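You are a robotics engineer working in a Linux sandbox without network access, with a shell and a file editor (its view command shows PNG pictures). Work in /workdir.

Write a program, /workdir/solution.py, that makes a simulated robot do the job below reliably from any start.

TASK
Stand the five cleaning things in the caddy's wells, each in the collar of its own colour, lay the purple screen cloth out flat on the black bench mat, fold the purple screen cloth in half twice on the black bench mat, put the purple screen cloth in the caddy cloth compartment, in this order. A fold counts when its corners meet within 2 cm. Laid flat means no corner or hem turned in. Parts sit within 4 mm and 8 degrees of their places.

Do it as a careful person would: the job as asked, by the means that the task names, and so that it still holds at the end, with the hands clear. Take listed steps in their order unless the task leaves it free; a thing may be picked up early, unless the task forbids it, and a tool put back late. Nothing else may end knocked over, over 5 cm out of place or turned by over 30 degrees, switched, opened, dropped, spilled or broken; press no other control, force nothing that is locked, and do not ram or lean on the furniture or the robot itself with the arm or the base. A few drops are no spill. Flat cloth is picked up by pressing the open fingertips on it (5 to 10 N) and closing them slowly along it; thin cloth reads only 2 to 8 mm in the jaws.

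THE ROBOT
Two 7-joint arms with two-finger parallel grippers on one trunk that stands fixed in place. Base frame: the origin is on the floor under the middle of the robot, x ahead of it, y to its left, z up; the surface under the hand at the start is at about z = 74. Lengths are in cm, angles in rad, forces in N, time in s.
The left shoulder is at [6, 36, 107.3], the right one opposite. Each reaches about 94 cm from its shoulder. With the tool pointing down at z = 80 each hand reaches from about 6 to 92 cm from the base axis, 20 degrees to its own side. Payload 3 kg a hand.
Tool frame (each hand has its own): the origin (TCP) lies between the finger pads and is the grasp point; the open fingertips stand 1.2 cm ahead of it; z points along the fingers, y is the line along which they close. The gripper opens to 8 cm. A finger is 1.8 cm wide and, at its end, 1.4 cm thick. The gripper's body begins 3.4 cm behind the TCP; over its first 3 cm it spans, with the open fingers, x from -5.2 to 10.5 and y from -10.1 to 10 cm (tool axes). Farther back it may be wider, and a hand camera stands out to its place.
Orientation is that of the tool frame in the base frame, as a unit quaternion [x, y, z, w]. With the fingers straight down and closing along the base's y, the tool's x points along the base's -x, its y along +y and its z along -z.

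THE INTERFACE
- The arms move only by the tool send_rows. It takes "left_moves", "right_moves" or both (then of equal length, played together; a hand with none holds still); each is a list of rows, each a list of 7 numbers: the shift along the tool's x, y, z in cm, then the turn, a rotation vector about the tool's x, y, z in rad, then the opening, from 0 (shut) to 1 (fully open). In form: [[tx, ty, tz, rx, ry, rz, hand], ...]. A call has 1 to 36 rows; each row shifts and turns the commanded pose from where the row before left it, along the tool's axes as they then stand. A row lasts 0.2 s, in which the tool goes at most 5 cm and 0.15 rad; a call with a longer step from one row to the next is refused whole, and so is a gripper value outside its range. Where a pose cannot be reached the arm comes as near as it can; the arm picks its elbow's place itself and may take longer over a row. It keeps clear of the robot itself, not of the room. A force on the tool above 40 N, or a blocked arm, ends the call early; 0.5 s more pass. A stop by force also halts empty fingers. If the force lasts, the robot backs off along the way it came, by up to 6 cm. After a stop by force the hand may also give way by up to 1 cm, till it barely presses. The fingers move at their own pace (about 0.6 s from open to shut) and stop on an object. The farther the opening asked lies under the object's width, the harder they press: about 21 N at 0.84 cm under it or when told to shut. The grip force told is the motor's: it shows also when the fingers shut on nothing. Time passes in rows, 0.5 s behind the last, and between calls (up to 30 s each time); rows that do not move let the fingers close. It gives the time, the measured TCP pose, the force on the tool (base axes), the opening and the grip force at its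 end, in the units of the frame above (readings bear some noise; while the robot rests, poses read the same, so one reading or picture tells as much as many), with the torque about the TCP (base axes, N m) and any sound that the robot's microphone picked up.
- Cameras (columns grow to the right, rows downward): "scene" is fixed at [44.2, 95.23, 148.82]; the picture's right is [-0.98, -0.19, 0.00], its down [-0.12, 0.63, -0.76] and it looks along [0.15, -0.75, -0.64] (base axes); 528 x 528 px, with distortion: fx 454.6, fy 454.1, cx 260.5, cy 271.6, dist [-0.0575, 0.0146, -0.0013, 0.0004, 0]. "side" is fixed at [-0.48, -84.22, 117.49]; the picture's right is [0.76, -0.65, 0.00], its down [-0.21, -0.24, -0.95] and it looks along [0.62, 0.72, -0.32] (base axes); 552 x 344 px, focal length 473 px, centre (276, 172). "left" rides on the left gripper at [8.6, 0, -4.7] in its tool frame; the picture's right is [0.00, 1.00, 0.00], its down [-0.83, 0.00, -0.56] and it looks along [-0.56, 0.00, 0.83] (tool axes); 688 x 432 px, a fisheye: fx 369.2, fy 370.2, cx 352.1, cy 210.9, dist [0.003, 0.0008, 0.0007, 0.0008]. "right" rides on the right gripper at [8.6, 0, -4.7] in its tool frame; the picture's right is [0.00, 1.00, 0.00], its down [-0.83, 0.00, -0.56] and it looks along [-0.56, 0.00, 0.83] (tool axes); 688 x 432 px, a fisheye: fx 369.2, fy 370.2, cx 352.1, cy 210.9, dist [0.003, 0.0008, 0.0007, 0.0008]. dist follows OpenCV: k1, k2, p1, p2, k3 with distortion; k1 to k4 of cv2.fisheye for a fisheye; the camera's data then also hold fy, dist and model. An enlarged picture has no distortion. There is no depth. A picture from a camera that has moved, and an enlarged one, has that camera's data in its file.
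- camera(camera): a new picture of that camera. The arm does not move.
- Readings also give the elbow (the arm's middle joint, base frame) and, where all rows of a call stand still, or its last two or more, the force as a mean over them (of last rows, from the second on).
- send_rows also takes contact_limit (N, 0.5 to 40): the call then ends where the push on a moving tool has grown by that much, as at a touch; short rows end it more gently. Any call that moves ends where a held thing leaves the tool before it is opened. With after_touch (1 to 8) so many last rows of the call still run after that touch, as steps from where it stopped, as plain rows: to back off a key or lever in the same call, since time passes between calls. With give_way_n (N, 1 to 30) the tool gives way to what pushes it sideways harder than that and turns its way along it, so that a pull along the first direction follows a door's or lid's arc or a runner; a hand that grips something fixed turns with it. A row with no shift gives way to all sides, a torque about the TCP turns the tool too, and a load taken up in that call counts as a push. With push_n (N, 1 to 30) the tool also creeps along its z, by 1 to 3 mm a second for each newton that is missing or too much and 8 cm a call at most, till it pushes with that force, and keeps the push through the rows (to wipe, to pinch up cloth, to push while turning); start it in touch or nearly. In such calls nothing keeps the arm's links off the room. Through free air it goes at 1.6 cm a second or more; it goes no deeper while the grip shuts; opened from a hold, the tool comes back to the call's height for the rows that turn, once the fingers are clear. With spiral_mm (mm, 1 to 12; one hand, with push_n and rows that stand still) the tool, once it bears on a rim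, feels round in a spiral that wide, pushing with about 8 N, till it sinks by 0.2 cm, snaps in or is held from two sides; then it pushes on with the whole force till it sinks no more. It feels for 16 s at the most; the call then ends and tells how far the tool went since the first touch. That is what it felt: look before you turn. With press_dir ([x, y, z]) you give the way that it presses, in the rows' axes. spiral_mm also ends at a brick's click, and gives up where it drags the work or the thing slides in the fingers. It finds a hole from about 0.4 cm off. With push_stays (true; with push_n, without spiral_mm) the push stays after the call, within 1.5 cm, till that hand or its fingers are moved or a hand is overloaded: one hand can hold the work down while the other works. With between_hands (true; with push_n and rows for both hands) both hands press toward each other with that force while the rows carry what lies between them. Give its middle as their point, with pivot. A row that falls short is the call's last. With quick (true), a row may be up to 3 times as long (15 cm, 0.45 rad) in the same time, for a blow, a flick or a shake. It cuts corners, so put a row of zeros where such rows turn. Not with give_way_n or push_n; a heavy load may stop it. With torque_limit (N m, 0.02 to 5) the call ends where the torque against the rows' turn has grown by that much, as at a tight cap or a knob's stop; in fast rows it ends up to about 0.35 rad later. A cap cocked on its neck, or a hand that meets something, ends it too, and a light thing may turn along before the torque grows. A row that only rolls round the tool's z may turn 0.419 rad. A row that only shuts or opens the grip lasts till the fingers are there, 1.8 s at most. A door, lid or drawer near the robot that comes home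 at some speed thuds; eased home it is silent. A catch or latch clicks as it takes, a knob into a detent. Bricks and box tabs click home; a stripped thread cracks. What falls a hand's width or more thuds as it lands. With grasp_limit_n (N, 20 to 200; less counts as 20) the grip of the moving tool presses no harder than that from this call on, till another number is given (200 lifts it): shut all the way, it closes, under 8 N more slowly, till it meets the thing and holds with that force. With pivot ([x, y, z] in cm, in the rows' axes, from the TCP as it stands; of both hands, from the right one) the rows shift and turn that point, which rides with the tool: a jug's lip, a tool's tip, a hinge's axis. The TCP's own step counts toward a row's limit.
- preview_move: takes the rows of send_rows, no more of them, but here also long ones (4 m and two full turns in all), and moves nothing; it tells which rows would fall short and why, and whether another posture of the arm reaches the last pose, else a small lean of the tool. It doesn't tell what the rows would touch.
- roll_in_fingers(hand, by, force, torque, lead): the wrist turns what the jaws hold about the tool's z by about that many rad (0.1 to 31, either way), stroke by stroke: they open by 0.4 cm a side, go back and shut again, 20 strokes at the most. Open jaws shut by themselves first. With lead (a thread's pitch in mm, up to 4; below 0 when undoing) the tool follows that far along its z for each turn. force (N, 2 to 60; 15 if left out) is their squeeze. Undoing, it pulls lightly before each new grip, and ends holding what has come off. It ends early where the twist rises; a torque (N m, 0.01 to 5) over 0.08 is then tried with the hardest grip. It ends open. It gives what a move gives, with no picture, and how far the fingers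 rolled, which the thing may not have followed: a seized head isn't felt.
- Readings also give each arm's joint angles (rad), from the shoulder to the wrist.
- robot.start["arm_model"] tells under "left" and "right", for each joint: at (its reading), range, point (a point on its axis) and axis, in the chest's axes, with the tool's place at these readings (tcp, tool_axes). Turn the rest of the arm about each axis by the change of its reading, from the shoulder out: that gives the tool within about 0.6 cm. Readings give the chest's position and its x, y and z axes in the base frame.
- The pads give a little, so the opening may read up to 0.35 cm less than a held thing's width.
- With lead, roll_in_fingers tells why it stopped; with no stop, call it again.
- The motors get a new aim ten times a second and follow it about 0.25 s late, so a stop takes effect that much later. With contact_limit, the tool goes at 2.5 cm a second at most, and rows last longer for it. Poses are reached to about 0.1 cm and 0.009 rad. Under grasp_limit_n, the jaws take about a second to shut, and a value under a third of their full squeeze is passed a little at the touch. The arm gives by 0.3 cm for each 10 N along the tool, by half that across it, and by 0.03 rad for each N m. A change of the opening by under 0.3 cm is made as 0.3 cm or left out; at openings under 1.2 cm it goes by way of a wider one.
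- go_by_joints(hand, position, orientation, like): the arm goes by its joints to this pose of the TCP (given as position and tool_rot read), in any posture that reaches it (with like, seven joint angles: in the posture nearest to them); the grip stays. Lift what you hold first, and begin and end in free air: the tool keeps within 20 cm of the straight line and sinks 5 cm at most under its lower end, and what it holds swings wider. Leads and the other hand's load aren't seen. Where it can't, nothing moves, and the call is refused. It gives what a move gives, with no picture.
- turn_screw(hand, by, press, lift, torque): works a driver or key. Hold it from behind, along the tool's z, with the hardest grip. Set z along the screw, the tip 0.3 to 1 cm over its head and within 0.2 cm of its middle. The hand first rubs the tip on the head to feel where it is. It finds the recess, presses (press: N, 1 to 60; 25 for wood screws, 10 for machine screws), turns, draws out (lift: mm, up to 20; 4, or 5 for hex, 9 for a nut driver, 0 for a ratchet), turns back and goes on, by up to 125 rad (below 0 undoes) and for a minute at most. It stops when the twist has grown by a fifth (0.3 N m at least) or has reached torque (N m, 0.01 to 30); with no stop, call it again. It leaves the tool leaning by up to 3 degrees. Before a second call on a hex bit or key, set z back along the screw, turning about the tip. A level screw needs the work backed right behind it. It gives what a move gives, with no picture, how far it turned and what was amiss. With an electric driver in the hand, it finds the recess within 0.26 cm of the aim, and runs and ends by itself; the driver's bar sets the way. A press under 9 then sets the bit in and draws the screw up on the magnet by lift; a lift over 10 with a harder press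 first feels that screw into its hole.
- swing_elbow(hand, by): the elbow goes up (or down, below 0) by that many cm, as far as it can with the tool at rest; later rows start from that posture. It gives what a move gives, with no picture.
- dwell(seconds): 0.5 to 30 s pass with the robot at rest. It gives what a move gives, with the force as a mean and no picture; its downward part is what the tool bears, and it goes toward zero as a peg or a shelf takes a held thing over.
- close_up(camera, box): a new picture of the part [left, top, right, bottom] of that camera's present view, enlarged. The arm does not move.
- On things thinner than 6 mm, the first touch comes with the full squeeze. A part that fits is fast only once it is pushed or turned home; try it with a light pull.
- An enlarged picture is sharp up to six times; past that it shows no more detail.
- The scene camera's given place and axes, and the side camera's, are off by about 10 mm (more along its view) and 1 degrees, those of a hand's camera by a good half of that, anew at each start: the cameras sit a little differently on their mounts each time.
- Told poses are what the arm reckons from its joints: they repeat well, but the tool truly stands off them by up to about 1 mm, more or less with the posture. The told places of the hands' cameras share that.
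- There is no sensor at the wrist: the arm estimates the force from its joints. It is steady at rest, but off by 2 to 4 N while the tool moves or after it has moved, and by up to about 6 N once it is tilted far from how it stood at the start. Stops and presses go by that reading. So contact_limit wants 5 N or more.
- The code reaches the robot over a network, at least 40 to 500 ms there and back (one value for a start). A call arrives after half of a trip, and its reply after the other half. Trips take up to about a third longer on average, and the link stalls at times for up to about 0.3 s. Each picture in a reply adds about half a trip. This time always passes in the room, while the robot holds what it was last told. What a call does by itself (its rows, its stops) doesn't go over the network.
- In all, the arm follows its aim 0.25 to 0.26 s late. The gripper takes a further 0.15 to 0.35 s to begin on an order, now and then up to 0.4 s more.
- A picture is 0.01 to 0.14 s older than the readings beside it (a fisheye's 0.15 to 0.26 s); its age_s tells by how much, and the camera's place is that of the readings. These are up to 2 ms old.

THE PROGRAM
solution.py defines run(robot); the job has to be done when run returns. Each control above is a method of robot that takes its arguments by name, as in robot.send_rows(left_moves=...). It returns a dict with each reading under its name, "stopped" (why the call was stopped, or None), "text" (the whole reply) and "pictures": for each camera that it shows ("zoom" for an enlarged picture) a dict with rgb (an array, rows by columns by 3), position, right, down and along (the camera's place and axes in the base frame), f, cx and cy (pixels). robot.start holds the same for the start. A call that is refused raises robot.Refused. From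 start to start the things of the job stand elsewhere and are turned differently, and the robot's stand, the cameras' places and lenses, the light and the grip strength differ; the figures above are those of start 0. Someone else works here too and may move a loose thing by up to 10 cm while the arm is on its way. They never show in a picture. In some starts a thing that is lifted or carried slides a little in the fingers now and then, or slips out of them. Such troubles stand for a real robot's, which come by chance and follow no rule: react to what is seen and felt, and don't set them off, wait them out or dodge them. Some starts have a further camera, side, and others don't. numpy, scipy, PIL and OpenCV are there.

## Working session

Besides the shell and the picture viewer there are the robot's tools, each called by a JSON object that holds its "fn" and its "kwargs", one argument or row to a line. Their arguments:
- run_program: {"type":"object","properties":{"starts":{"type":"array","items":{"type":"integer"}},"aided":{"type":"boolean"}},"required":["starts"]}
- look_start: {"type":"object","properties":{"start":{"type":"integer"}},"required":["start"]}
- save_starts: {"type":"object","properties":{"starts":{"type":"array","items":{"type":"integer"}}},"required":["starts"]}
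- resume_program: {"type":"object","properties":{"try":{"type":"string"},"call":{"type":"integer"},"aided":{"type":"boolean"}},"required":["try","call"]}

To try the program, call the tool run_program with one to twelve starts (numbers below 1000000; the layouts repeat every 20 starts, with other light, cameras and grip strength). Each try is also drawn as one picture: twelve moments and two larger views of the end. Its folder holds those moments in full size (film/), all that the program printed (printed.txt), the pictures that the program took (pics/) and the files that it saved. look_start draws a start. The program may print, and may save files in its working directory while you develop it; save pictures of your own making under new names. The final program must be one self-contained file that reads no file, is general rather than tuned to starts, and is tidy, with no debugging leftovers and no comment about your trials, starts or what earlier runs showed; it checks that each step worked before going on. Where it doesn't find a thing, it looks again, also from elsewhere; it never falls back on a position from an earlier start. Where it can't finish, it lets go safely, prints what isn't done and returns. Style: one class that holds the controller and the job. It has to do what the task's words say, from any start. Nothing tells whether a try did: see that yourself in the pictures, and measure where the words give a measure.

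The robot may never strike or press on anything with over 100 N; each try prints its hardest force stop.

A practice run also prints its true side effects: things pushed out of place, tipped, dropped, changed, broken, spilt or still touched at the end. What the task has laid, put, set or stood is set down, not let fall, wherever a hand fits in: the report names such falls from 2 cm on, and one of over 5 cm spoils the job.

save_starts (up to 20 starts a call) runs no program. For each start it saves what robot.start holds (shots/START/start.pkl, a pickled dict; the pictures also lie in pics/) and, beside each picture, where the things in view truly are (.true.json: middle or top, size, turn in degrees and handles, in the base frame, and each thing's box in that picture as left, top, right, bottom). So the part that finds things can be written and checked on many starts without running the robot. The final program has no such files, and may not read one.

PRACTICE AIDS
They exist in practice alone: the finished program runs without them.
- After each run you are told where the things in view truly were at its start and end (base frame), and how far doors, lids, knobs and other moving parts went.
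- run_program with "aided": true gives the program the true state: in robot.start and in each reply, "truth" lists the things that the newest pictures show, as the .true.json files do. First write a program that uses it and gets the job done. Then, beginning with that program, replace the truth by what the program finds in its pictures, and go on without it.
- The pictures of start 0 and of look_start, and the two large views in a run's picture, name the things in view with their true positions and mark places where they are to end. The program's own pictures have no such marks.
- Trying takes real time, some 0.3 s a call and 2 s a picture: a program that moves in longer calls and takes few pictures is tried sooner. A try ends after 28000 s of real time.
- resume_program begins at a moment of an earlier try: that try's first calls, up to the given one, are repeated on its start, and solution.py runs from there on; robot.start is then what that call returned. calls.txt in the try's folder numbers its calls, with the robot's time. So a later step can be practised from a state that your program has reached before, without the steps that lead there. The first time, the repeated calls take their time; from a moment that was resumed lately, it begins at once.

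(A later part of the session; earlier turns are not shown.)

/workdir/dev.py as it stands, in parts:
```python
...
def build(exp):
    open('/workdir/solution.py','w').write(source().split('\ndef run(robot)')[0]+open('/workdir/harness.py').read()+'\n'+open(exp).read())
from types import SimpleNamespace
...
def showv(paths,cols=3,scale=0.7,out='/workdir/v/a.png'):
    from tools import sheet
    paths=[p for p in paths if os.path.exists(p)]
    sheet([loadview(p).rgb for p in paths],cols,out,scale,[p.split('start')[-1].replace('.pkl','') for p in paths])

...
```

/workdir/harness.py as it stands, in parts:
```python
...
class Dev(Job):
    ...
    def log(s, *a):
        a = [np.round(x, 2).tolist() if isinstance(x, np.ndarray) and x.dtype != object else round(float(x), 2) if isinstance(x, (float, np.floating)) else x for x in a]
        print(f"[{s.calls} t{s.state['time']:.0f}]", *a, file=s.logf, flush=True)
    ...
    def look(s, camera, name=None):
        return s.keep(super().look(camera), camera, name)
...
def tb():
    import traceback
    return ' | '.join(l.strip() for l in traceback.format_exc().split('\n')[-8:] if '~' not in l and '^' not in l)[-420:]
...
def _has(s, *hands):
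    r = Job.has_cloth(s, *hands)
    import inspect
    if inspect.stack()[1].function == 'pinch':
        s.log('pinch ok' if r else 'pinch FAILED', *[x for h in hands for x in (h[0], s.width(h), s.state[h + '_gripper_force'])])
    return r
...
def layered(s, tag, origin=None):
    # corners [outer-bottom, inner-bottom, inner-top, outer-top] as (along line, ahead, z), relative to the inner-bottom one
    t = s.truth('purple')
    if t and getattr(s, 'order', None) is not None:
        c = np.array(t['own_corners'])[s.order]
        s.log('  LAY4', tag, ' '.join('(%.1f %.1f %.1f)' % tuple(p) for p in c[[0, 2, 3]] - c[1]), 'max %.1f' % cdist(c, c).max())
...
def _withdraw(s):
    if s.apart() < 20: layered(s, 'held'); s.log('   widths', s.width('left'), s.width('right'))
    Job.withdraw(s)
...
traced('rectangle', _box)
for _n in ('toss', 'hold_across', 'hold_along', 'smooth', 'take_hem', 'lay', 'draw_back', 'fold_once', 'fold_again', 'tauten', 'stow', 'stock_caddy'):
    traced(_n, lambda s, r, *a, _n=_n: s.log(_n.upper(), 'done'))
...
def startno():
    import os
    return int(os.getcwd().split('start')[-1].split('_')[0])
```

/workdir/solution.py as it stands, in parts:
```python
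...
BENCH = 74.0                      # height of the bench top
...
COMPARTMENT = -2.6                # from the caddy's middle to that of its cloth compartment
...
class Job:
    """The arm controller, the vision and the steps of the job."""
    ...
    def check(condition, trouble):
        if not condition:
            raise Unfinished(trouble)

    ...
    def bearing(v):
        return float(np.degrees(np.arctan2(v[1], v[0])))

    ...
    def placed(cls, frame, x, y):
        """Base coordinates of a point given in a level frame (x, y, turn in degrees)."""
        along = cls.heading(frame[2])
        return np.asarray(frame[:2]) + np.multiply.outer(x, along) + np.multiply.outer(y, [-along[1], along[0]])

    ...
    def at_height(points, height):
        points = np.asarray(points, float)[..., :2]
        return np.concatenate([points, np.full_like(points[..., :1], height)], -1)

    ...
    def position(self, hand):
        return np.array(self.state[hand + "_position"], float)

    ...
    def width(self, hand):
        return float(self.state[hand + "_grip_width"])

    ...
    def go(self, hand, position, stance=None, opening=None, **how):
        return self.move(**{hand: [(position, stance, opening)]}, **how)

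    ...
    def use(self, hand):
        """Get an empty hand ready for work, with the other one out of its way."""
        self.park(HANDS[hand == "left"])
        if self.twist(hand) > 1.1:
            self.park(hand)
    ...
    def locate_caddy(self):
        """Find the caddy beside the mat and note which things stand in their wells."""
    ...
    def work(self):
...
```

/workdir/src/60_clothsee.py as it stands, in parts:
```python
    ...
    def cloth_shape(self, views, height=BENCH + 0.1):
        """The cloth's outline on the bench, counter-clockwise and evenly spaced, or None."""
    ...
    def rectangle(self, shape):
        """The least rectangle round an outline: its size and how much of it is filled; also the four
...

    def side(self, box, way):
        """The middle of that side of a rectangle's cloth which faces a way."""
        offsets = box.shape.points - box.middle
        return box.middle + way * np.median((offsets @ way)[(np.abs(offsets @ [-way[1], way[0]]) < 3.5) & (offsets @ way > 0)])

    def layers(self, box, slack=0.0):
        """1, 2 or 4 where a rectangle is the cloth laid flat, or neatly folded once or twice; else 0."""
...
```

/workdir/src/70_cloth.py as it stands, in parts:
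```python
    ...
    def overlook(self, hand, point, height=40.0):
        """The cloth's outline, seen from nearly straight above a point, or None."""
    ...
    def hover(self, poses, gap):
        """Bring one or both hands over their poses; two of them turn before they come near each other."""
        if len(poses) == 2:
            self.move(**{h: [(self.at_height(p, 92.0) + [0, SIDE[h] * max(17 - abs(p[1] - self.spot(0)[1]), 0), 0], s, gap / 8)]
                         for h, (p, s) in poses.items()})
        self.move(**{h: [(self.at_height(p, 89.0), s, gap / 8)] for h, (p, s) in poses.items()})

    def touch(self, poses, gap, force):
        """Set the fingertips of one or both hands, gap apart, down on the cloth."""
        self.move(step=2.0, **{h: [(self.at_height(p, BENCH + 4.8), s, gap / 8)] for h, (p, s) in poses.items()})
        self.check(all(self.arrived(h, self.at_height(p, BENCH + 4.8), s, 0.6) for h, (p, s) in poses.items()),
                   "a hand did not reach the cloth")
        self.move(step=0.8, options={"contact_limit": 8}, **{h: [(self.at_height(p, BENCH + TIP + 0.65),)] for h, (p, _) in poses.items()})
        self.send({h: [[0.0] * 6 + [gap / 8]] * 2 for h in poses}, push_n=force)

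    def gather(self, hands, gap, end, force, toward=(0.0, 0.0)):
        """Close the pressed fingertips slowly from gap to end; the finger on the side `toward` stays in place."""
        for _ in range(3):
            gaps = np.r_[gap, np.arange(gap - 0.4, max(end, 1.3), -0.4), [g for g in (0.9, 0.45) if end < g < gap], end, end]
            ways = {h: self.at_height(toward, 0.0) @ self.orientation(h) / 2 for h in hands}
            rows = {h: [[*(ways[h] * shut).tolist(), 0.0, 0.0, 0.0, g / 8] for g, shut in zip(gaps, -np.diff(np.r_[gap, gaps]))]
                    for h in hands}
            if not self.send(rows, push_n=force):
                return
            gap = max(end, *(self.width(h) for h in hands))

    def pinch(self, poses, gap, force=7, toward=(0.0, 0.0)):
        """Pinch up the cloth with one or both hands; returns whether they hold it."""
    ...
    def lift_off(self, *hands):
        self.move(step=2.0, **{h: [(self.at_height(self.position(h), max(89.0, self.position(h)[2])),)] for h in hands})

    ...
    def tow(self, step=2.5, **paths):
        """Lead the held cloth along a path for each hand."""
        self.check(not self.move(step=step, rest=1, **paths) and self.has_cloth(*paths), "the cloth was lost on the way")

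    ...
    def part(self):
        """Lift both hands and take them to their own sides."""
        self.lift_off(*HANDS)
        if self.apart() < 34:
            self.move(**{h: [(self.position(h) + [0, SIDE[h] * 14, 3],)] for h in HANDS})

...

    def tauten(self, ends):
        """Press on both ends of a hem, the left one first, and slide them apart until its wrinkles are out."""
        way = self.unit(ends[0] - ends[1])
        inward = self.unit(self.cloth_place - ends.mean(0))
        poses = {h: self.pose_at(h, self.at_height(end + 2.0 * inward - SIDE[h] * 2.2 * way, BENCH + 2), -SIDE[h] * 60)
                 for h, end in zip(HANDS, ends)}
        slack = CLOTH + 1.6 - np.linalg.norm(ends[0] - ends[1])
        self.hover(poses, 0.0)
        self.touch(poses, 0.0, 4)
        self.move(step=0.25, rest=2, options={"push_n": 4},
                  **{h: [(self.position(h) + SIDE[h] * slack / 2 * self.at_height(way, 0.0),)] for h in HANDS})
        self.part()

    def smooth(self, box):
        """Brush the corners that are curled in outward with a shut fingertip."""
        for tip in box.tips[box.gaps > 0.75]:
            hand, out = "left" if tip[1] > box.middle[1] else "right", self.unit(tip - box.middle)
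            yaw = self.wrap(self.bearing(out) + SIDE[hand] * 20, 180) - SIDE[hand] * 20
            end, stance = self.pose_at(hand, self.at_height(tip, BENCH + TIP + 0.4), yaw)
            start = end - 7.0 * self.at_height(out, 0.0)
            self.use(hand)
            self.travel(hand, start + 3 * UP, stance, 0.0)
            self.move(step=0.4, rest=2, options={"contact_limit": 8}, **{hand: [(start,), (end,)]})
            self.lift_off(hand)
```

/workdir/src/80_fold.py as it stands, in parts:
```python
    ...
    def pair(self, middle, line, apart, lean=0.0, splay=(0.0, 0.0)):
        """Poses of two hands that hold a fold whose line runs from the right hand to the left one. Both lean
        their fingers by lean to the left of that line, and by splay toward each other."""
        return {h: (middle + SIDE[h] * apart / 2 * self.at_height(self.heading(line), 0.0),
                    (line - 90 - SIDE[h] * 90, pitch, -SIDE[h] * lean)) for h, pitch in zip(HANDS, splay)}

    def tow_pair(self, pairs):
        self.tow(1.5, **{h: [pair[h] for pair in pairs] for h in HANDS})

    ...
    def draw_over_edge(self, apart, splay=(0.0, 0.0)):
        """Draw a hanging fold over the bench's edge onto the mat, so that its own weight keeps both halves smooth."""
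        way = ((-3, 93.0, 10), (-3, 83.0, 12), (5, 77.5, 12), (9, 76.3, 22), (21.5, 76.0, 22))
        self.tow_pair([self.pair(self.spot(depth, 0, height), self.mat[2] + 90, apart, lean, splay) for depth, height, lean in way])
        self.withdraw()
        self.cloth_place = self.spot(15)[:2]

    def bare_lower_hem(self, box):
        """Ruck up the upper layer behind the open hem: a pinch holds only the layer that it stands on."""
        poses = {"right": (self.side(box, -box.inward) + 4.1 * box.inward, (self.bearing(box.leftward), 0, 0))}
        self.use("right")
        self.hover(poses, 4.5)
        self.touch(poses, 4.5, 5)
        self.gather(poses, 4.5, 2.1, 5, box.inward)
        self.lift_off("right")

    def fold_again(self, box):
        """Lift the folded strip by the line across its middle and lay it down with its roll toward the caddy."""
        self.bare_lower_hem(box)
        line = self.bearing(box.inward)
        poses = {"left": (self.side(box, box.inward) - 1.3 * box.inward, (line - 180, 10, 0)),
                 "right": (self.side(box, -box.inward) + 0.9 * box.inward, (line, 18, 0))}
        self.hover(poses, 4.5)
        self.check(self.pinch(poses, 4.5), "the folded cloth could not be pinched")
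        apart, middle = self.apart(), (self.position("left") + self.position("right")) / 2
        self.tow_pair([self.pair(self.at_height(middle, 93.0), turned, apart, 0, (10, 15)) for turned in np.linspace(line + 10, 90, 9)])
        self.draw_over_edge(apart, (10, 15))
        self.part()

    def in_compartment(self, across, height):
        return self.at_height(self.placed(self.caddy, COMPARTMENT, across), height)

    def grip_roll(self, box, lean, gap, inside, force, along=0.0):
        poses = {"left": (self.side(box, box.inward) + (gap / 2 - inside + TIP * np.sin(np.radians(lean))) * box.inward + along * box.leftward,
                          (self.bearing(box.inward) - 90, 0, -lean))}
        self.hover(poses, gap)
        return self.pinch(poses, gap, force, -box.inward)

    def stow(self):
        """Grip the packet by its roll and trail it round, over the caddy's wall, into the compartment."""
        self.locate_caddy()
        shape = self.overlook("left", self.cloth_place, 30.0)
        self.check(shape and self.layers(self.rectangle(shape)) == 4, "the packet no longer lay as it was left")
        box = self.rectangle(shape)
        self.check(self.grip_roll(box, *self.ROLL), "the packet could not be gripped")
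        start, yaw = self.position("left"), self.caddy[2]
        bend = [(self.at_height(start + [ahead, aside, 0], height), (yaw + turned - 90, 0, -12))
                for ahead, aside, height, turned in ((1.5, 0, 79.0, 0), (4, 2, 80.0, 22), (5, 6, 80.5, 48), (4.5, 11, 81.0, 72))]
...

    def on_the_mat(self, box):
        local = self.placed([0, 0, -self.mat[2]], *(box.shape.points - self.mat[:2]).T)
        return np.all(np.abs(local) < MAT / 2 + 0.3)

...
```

```bash
cd /workdir; cut -c1-200 runs/050_start6/log.txt; python3 -c "
from dev import *
showv(sorted(glob.glob('runs/050_start6/[gt]?.pkl'))+sorted(glob.glob('runs/050_start6/v*left.pkl'))[-1:],3,0.8)"
```

```text
[2 t348] BOX 2 at [51.0, 0.1] size [16.5, 32.4] fill 0.95 gaps [0.4, 0.4, 0.2, 0.2] | open 0.5 top 74.6 d [0.2, 0.5, 31.1, 31.1, 31.6, 31.6] z 74.2
[2 t348]   LAY4 strip (0.2 0.5 0.1) (-0.2 31.6 0.0) (0.0 31.6 0.1) max 31.6
[7 t358] touch l [42.11, 40.0, 104.0] 7.99 [0.3, 0.3, 0.3] r [47.07, -0.0, 75.49] 4.51 [0.8, -0.2, 0.3]
[8 t361] gather l [42.1, 40.01, 104.0] 7.99 [0.4, 0.9, 0.6] r [48.42, 0.03, 75.41] 2.11 [-1.8, 0.7, 5.4]
[14 t376] touch l [57.44, 0.09, 75.53] 4.51 [0.3, 1.3, 6.8] r [43.91, -0.07, 75.66] 4.51 [-1.6, -0.3, 1.5]
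[15 t385] gather l [57.5, 0.09, 75.51] 0.18 [1.7, 0.6, 6.6] r [44.03, 0.01, 75.57] 0.26 [-2.3, -1.3, 5.7]
[16 t386] pinch ok l 0.18 8.6 r 0.26 22.5
[20 t403]   LAY4 held (1.5 -0.3 0.0) (0.1 -0.3 0.0) (0.4 0.5 0.2) max 1.5
[20 t403]    widths 0.18 0.22
[25 t411] FOLD_AGAIN done
[29 t421] BOX 4 at [51.1, -1.8] size [16.5, 16.4] fill 0.96 gaps [0.3, 0.5, 1.6, 0.4] | open 0.25 top 76.2 d [0.3, 0.7, 0.9, 1.4, 1.4, 1.5] z 74.3
[29 t421]   LAY4 box (1.5 -0.3 0.0) (0.1 -0.3 0.0) (0.4 0.5 0.2) max 1.5
[29 t421] VARIANT (7, 4.0, 2.4, 7)
[33 t430] touch l [59.11, -6.1, 75.63] 3.92 [-2.6, 3.6, 9.4] r [41.96, -39.96, 103.98] 7.99 [-0.5, -0.8, 1.5]
[34 t433] gather l [57.23, -6.14, 75.82] 0.81 [3.5, 3.4, 9.5] r [41.97, -39.96, 103.97] 7.99 [-0.3, -1.5, 1.2]
[35 t435] pinch ok l 0.3 8.4
[35 t435]   LAY4 gripped (1.9 -0.4 0.0) (0.1 -0.2 0.0) (0.5 0.4 0.2) max 1.9
[42 t446] BOX 4 at [51.4, -2.3] size [16.7, 16.2] fill 0.95 gaps [0.3, 0.4, 1.4, 0.6] | open 0.25 top 76.4 d [0.3, 0.6, 0.8, 1.7, 1.8, 1.9] z 74.3
[42 t446]   LAY4 box (1.9 -0.3 0.0) (0.1 -0.3 0.0) (0.4 0.4 0.2) max 1.9
[42 t446] VARIANT (20, 3.2, 1.4, 5)
[46 t456] touch l [60.39, 2.06, 76.21] 3.15 [1.2, -0.7, 3.5] r [41.97, -39.96, 103.97] 7.99 [-0.9, -0.8, -0.1]
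[47 t458] gather l [58.59, 2.03, 75.64] 0.0 [2.0, -0.6, 1.4] r [41.98, -39.96, 103.96] 7.99 [-0.9, -0.8, -0.1]
[48 t459] pinch FAILED l 0.0 16.9
[52 t468] BOX 4 at [51.5, -2.4] size [16.6, 16.4] fill 0.95 gaps [0.4, 0.3, 0.8, 0.5] | open 0.25 top 76.0 d [0.3, 0.5, 0.7, 1.7, 1.9, 2.0] z 74.3
[52 t468]   LAY4 box (2.0 -0.3 0.0) (0.1 -0.3 0.0) (0.4 0.3 0.2) max 2.0
[52 t468] VARIANT (13, 4.0, 2.0, 7)
[54 t470] BOX 4 at [51.5, -2.3] size [16.6, 16.2] fill 0.97 gaps [0.4, 0.4, 0.9, 0.6] | open 0.25 top 76.0 d [0.3, 0.5, 0.7, 1.7, 1.9, 2.0] z 74.3
[54 t470]   LAY4 box (2.0 -0.3 0.0) (0.1 -0.3 0.0) (0.4 0.3 0.2) max 2.0
[58 t479] touch l [59.86, -2.24, 75.97] 3.92 [-1.1, 3.7, 7.9] r [41.96, -39.95, 103.98] 7.99 [-0.1, -1.0, -1.7]
[59 t482] gather l [57.84, -2.25, 75.81] 0.44 [3.6, 2.8, 6.4] r [41.97, -39.96, 103.97] 7.99 [-0.5, -1.2, -1.7]
[60 t483] pinch ok l 0.22 22.6
[61 t485]   LAY4 tow0 (2.0 -0.3 0.0) (0.1 -0.2 0.0) (0.7 0.3 0.2) max 2.0
[61 t485]      w 0.22 22.7 [59.22, -2.29, 79.04]
[62 t486]   LAY4 tow1 (2.0 0.1 0.0) (0.2 -0.3 0.0) (0.7 0.4 0.2) max 2.0
[62 t486]      w 0.22 23.3 [61.77, -0.23, 80.05]
[64 t489]   LAY4 tow2 (1.8 0.8 0.0) (0.2 -0.2 0.0) (0.4 0.6 0.2) max 2.0
[64 t489]      w 0.22 22.5 [62.79, 3.68, 80.47]
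[65 t490]   LAY4 tow3 (1.3 1.5 0.0) (0.2 -0.1 0.0) (0.1 0.7 0.2) max 2.0
[65 t490]      w 0.22 22.9 [62.17, 8.73, 80.97]
[67 t495]   LAY4 tow4 (0.2 1.9 0.0) (0.2 0.0 0.0) (-0.3 0.7 0.2) max 1.9
[67 t495]      w 0.22 22.8 [57.67, 24.52, 81.26]
[68 t497]   LAY4 tow5 (0.3 1.9 0.0) (0.2 0.1 0.0) (-0.2 0.8 0.2) max 1.9
[68 t497]      w 0.22 23.1 [57.71, 30.51, 82.02]
[70 t500]   LAY4 tow6 (0.1 0.2 -1.9) (0.1 0.1 0.1) (-0.1 0.3 -0.4) max 2.0
[70 t500]      w 0.22 22.9 [57.77, 40.59, 79.0]
[71 t502]   LAY4 tow7 (0.1 1.5 0.0) (0.1 0.0 0.1) (0.1 1.3 0.2) max 1.5
[71 t502]      w 0.3 22.9 [57.82, 44.9, 76.93]
[73 t506] STOW done
[75 t508] BOX 4 at [57.8, 37.3] size [16.3, 18.0] fill 0.93 gaps [0.6, 0.5, 0.5, 0.9] | open 0.26 top 76.4 d [0.1, 0.3, 1.3, 1.3, 1.5, 1.5] z 74.8
[75 t508]   LAY4 box (0.1 1.5 0.0) (0.1 0.0 0.0) (0.1 1.3 0.2) max 1.5
[75 t508] stowed False
[75 t508] END
```

View /workdir/v/a.png

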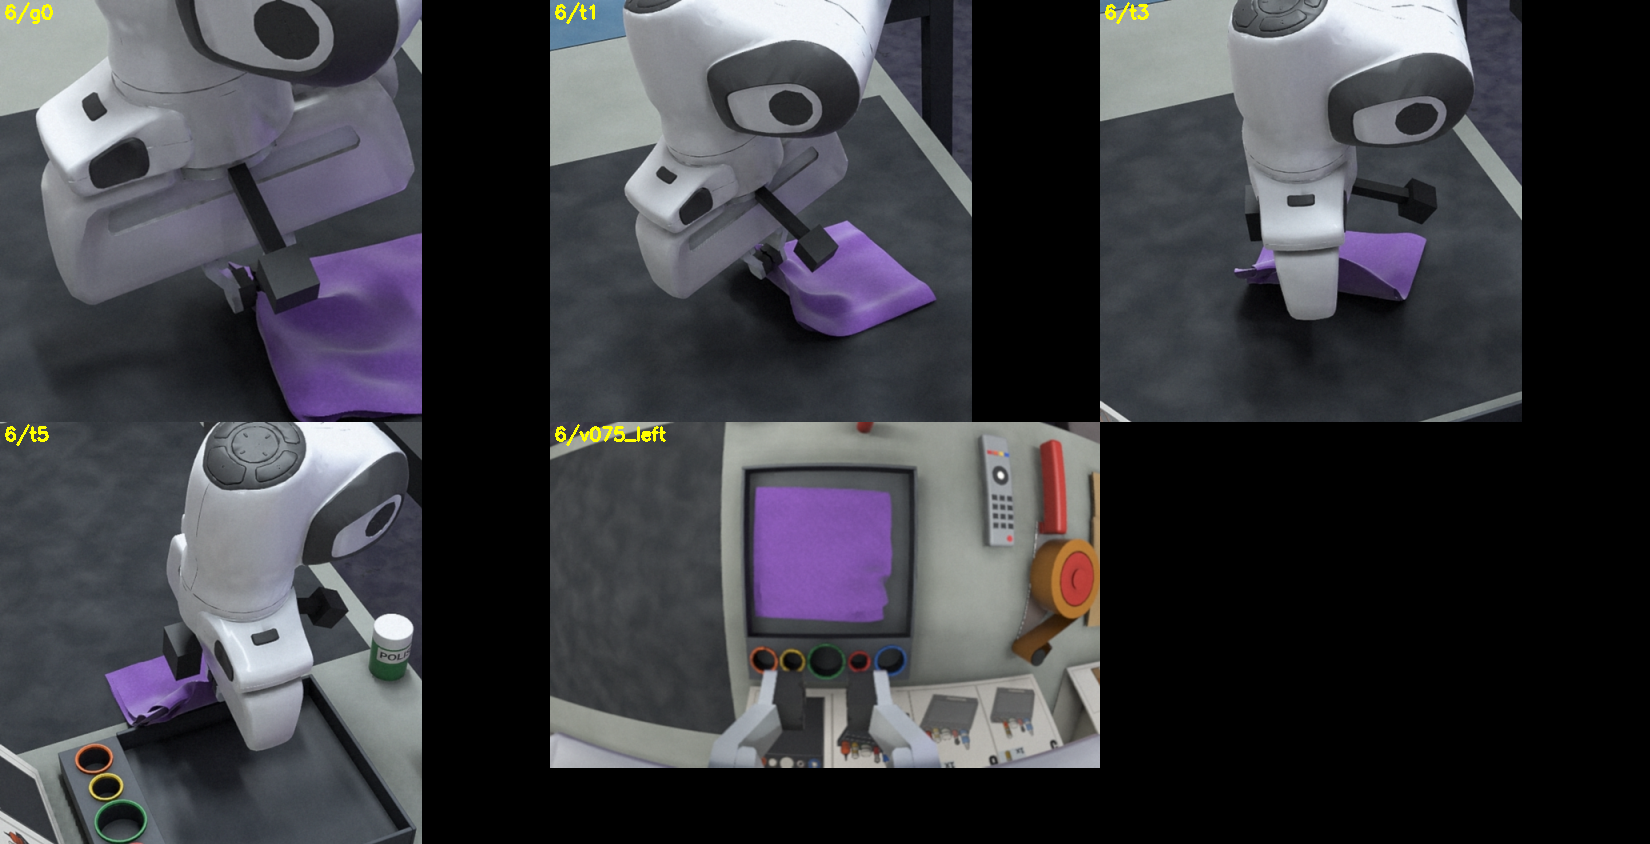

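```bash
cd /workdir; python3 - <<'E'
def sub(path, old, new):
    s=open(path).read(); assert s.count(old)==1,(path,old,s.count(old)); open(path,'w').write(s.replace(old,new))
P='src/80_fold.py'
s=open(P).read()
a=s.index('    def bare_lower_hem'); b=s.index('    def on_the_mat')
s=s[:a]+'''    def bare_lower_hem(self, box):
        """Ruck up the upper layer behind the open hem: a pinch holds only the layer that it stands on."""
        poses = {"right": (self.side(box, -box.inward) + 4.1 * box.inward, (self.bearing(box.leftward), 0, 0))}
        self.use("right")
        self.hover(poses, 4.5)
        self.touch(poses, 4.5, 5)
        self.gather(poses, 4.5, 4.5 - self.RUCK, 5, box.inward)
        self.lift_off("right")

    RUCK = 2.0
    LEAN = 8

    def fold_again(self, box):
        """Lift the folded strip by the line across its middle and draw it, doubled again, onto the mat."""
        self.bare_lower_hem(box)
        line = self.bearing(box.inward)
        poses = {"left": (self.side(box, box.inward) - 1.3 * box.inward, (line - 180, 10, 0)),
                 "right": (self.side(box, -box.inward) + 0.9 * box.inward, (line, 18, 0))}
        self.hover(poses, 4.5)
        shape = self.cloth_shape([self.look("right")])
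        self.check(shape, "the folded cloth was no longer there")
        poses["right"] = (self.side(box, -box.inward, shape) + 0.9 * box.inward, (line, 18, 0))
        self.check(self.pinch(poses, 4.5), "the folded cloth could not be pinched")
        apart, middle = self.apart(), (self.position("left") + self.position("right")) / 2
        self.tow_pair([self.pair(self.at_height(middle, 93.0), turned, apart, 0, (10, 15)) for turned in np.linspace(line + 10, 90, 9)])
        self.draw_over_edge(apart, (10, 15))
        self.part()

    def in_compartment(self, across, height):
        return self.at_height(self.placed(self.caddy, COMPARTMENT, across), height)

    def grip_roll(self, lean):
        """Pinch the packet's last fold, leaning so that one finger runs on the mat and the other stands on the cloth."""
        shape = self.overlook("left", self.cloth_place, 30.0)
        self.check(shape and self.layers(self.rectangle(shape)) == 4, "the packet no longer lay as it was left")
        box = self.rectangle(shape)
        poses = {"left": (self.side(box, box.inward) + (lean / 15 - 0.7) * box.inward, (self.bearing(box.inward) - 90, 0, -lean))}
        self.hover(poses, 4.0)
        return self.pinch(poses, 4.0, 7, -box.inward)

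    def stow(self):
        """Grip the packet by its last fold and trail it round, over the caddy's wall, into the compartment."""
        self.locate_caddy()
        self.check(any(self.grip_roll(lean) for lean in (self.LEAN, 13, 5, 10)), "the packet could not be gripped")
        start, yaw = self.position("left"), self.caddy[2]
        bend = [(self.at_height(start + [ahead, aside, 0], height), (yaw + turned - 90, 0, -12))
                for ahead, aside, height, turned in ((1.5, 0, 79.0, 0), (4, 2, 80.0, 22), (5, 6, 80.5, 48), (4.5, 11, 81.0, 72))]
        run = [(self.in_compartment(across, height), (yaw, 0, -12)) for across, height in ((-14, 81.3), (-8, 82.0), (2, 79.0), (7.3, 77.0))]
        self.tow(1.2, left=bend + run)
        self.go("left", self.in_compartment(6.5, 77.0), None, 0.2, rest=3)
        self.lift_off("left")
        self.cloth_place = self.in_compartment(0, BENCH)[:2]

    def is_stowed(self, box):
        local = self.placed([0, 0, -self.caddy[2]], *(box.shape.points - self.in_compartment(0, BENCH)[:2]).T)
        return np.abs(local).max() < 10.2 and box.size.min() > 15.0 and box.size.max() < 19.0 and box.filled > 0.85

'''+s[b:]
open(P,'w').write(s)
sub('src/60_clothsee.py','''    def side(self, box, way):
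        """The middle of that side of a rectangle's cloth which faces a way."""
        offsets = box.shape.points - box.middle''','''    def side(self, box, way, shape=None):
        """The middle of that side of a rectangle's cloth which faces a way, also in a newer outline of it."""
        offsets = (shape or box.shape).points - box.middle''')
sub('src/60_clothsee.py',"< 3.5) & (offsets @ way > 0)])","< (2.2 if shape else 3.5)) & (offsets @ way > 0)])")
P='src/70_cloth.py'
sub(P,"if end < g < gap], end, end]","if end < g < gap], [end] * 4]")
s=open(P).read(); a=s.index('    def tauten'); b=s.index('    def smooth'); open(P,'w').write(s[:a]+s[b:])
s=open('harness.py').read()
s=s.replace("'tauten', ","")
s=s.replace("s.log('   widths', s.width('left'), s.width('right'))","s.log('   widths', s.width('left'), s.width('right'), s.state['left_gripper_force'], s.state['right_gripper_force'])")
s=s.replace("if inspect.stack()[1].function == 'pinch':","if inspect.stack()[1].function == 'pinch' and (not r or inspect.stack()[2].function != 'take'):")
s+='''
def _side(s, box, way, shape=None):
    r = Job.side(s, box, way, shape)
    if shape: s.log('  hem moved', float((r - Job.side(s, box, way)) @ box.inward)); layered(s, 'rucked')
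    return r
Dev.side = _side
'''
open('harness.py','w').write(s)
E
cat > exp1.py <<'E'
def run(robot):
    j = Dev(robot); n = startno(); j.cap = 1000
    j.RUCK = (1.4, 1.8, 2.2)[n % 3]; j.LEAN = (7, 11)[n // 3 % 2]; j.log('RUCK', j.RUCK, 'LEAN', j.LEAN)
    try:
        j.work(); j.log('DONE')
    except Exception as e:
        j.log(tb())
    j.log('END')
E
python3 dev.py exp1.py; python3 -m pyflakes solution.py 2>&1 | head; sed -n '/def hold_across/,/def take_hem/p' src/70_cloth.py | head -5
```

```text
python3.13: No module named pyflakes
    def hold_across(self, shape):
        """Get two corners into the hands, as a rule opposite ones: trailed by one, the cloth shows the other at its end."""
        corner = min((c for c in shape.corners if c.flaw < 1.6 and self.can_pinch("right", c.tip)
                      and abs(self.wrap(self.bearing(c.edges[1]) - 75)) < 125), key=lambda c: c.flaw, default=None)
        if corner is None or shape.area < 280:
```

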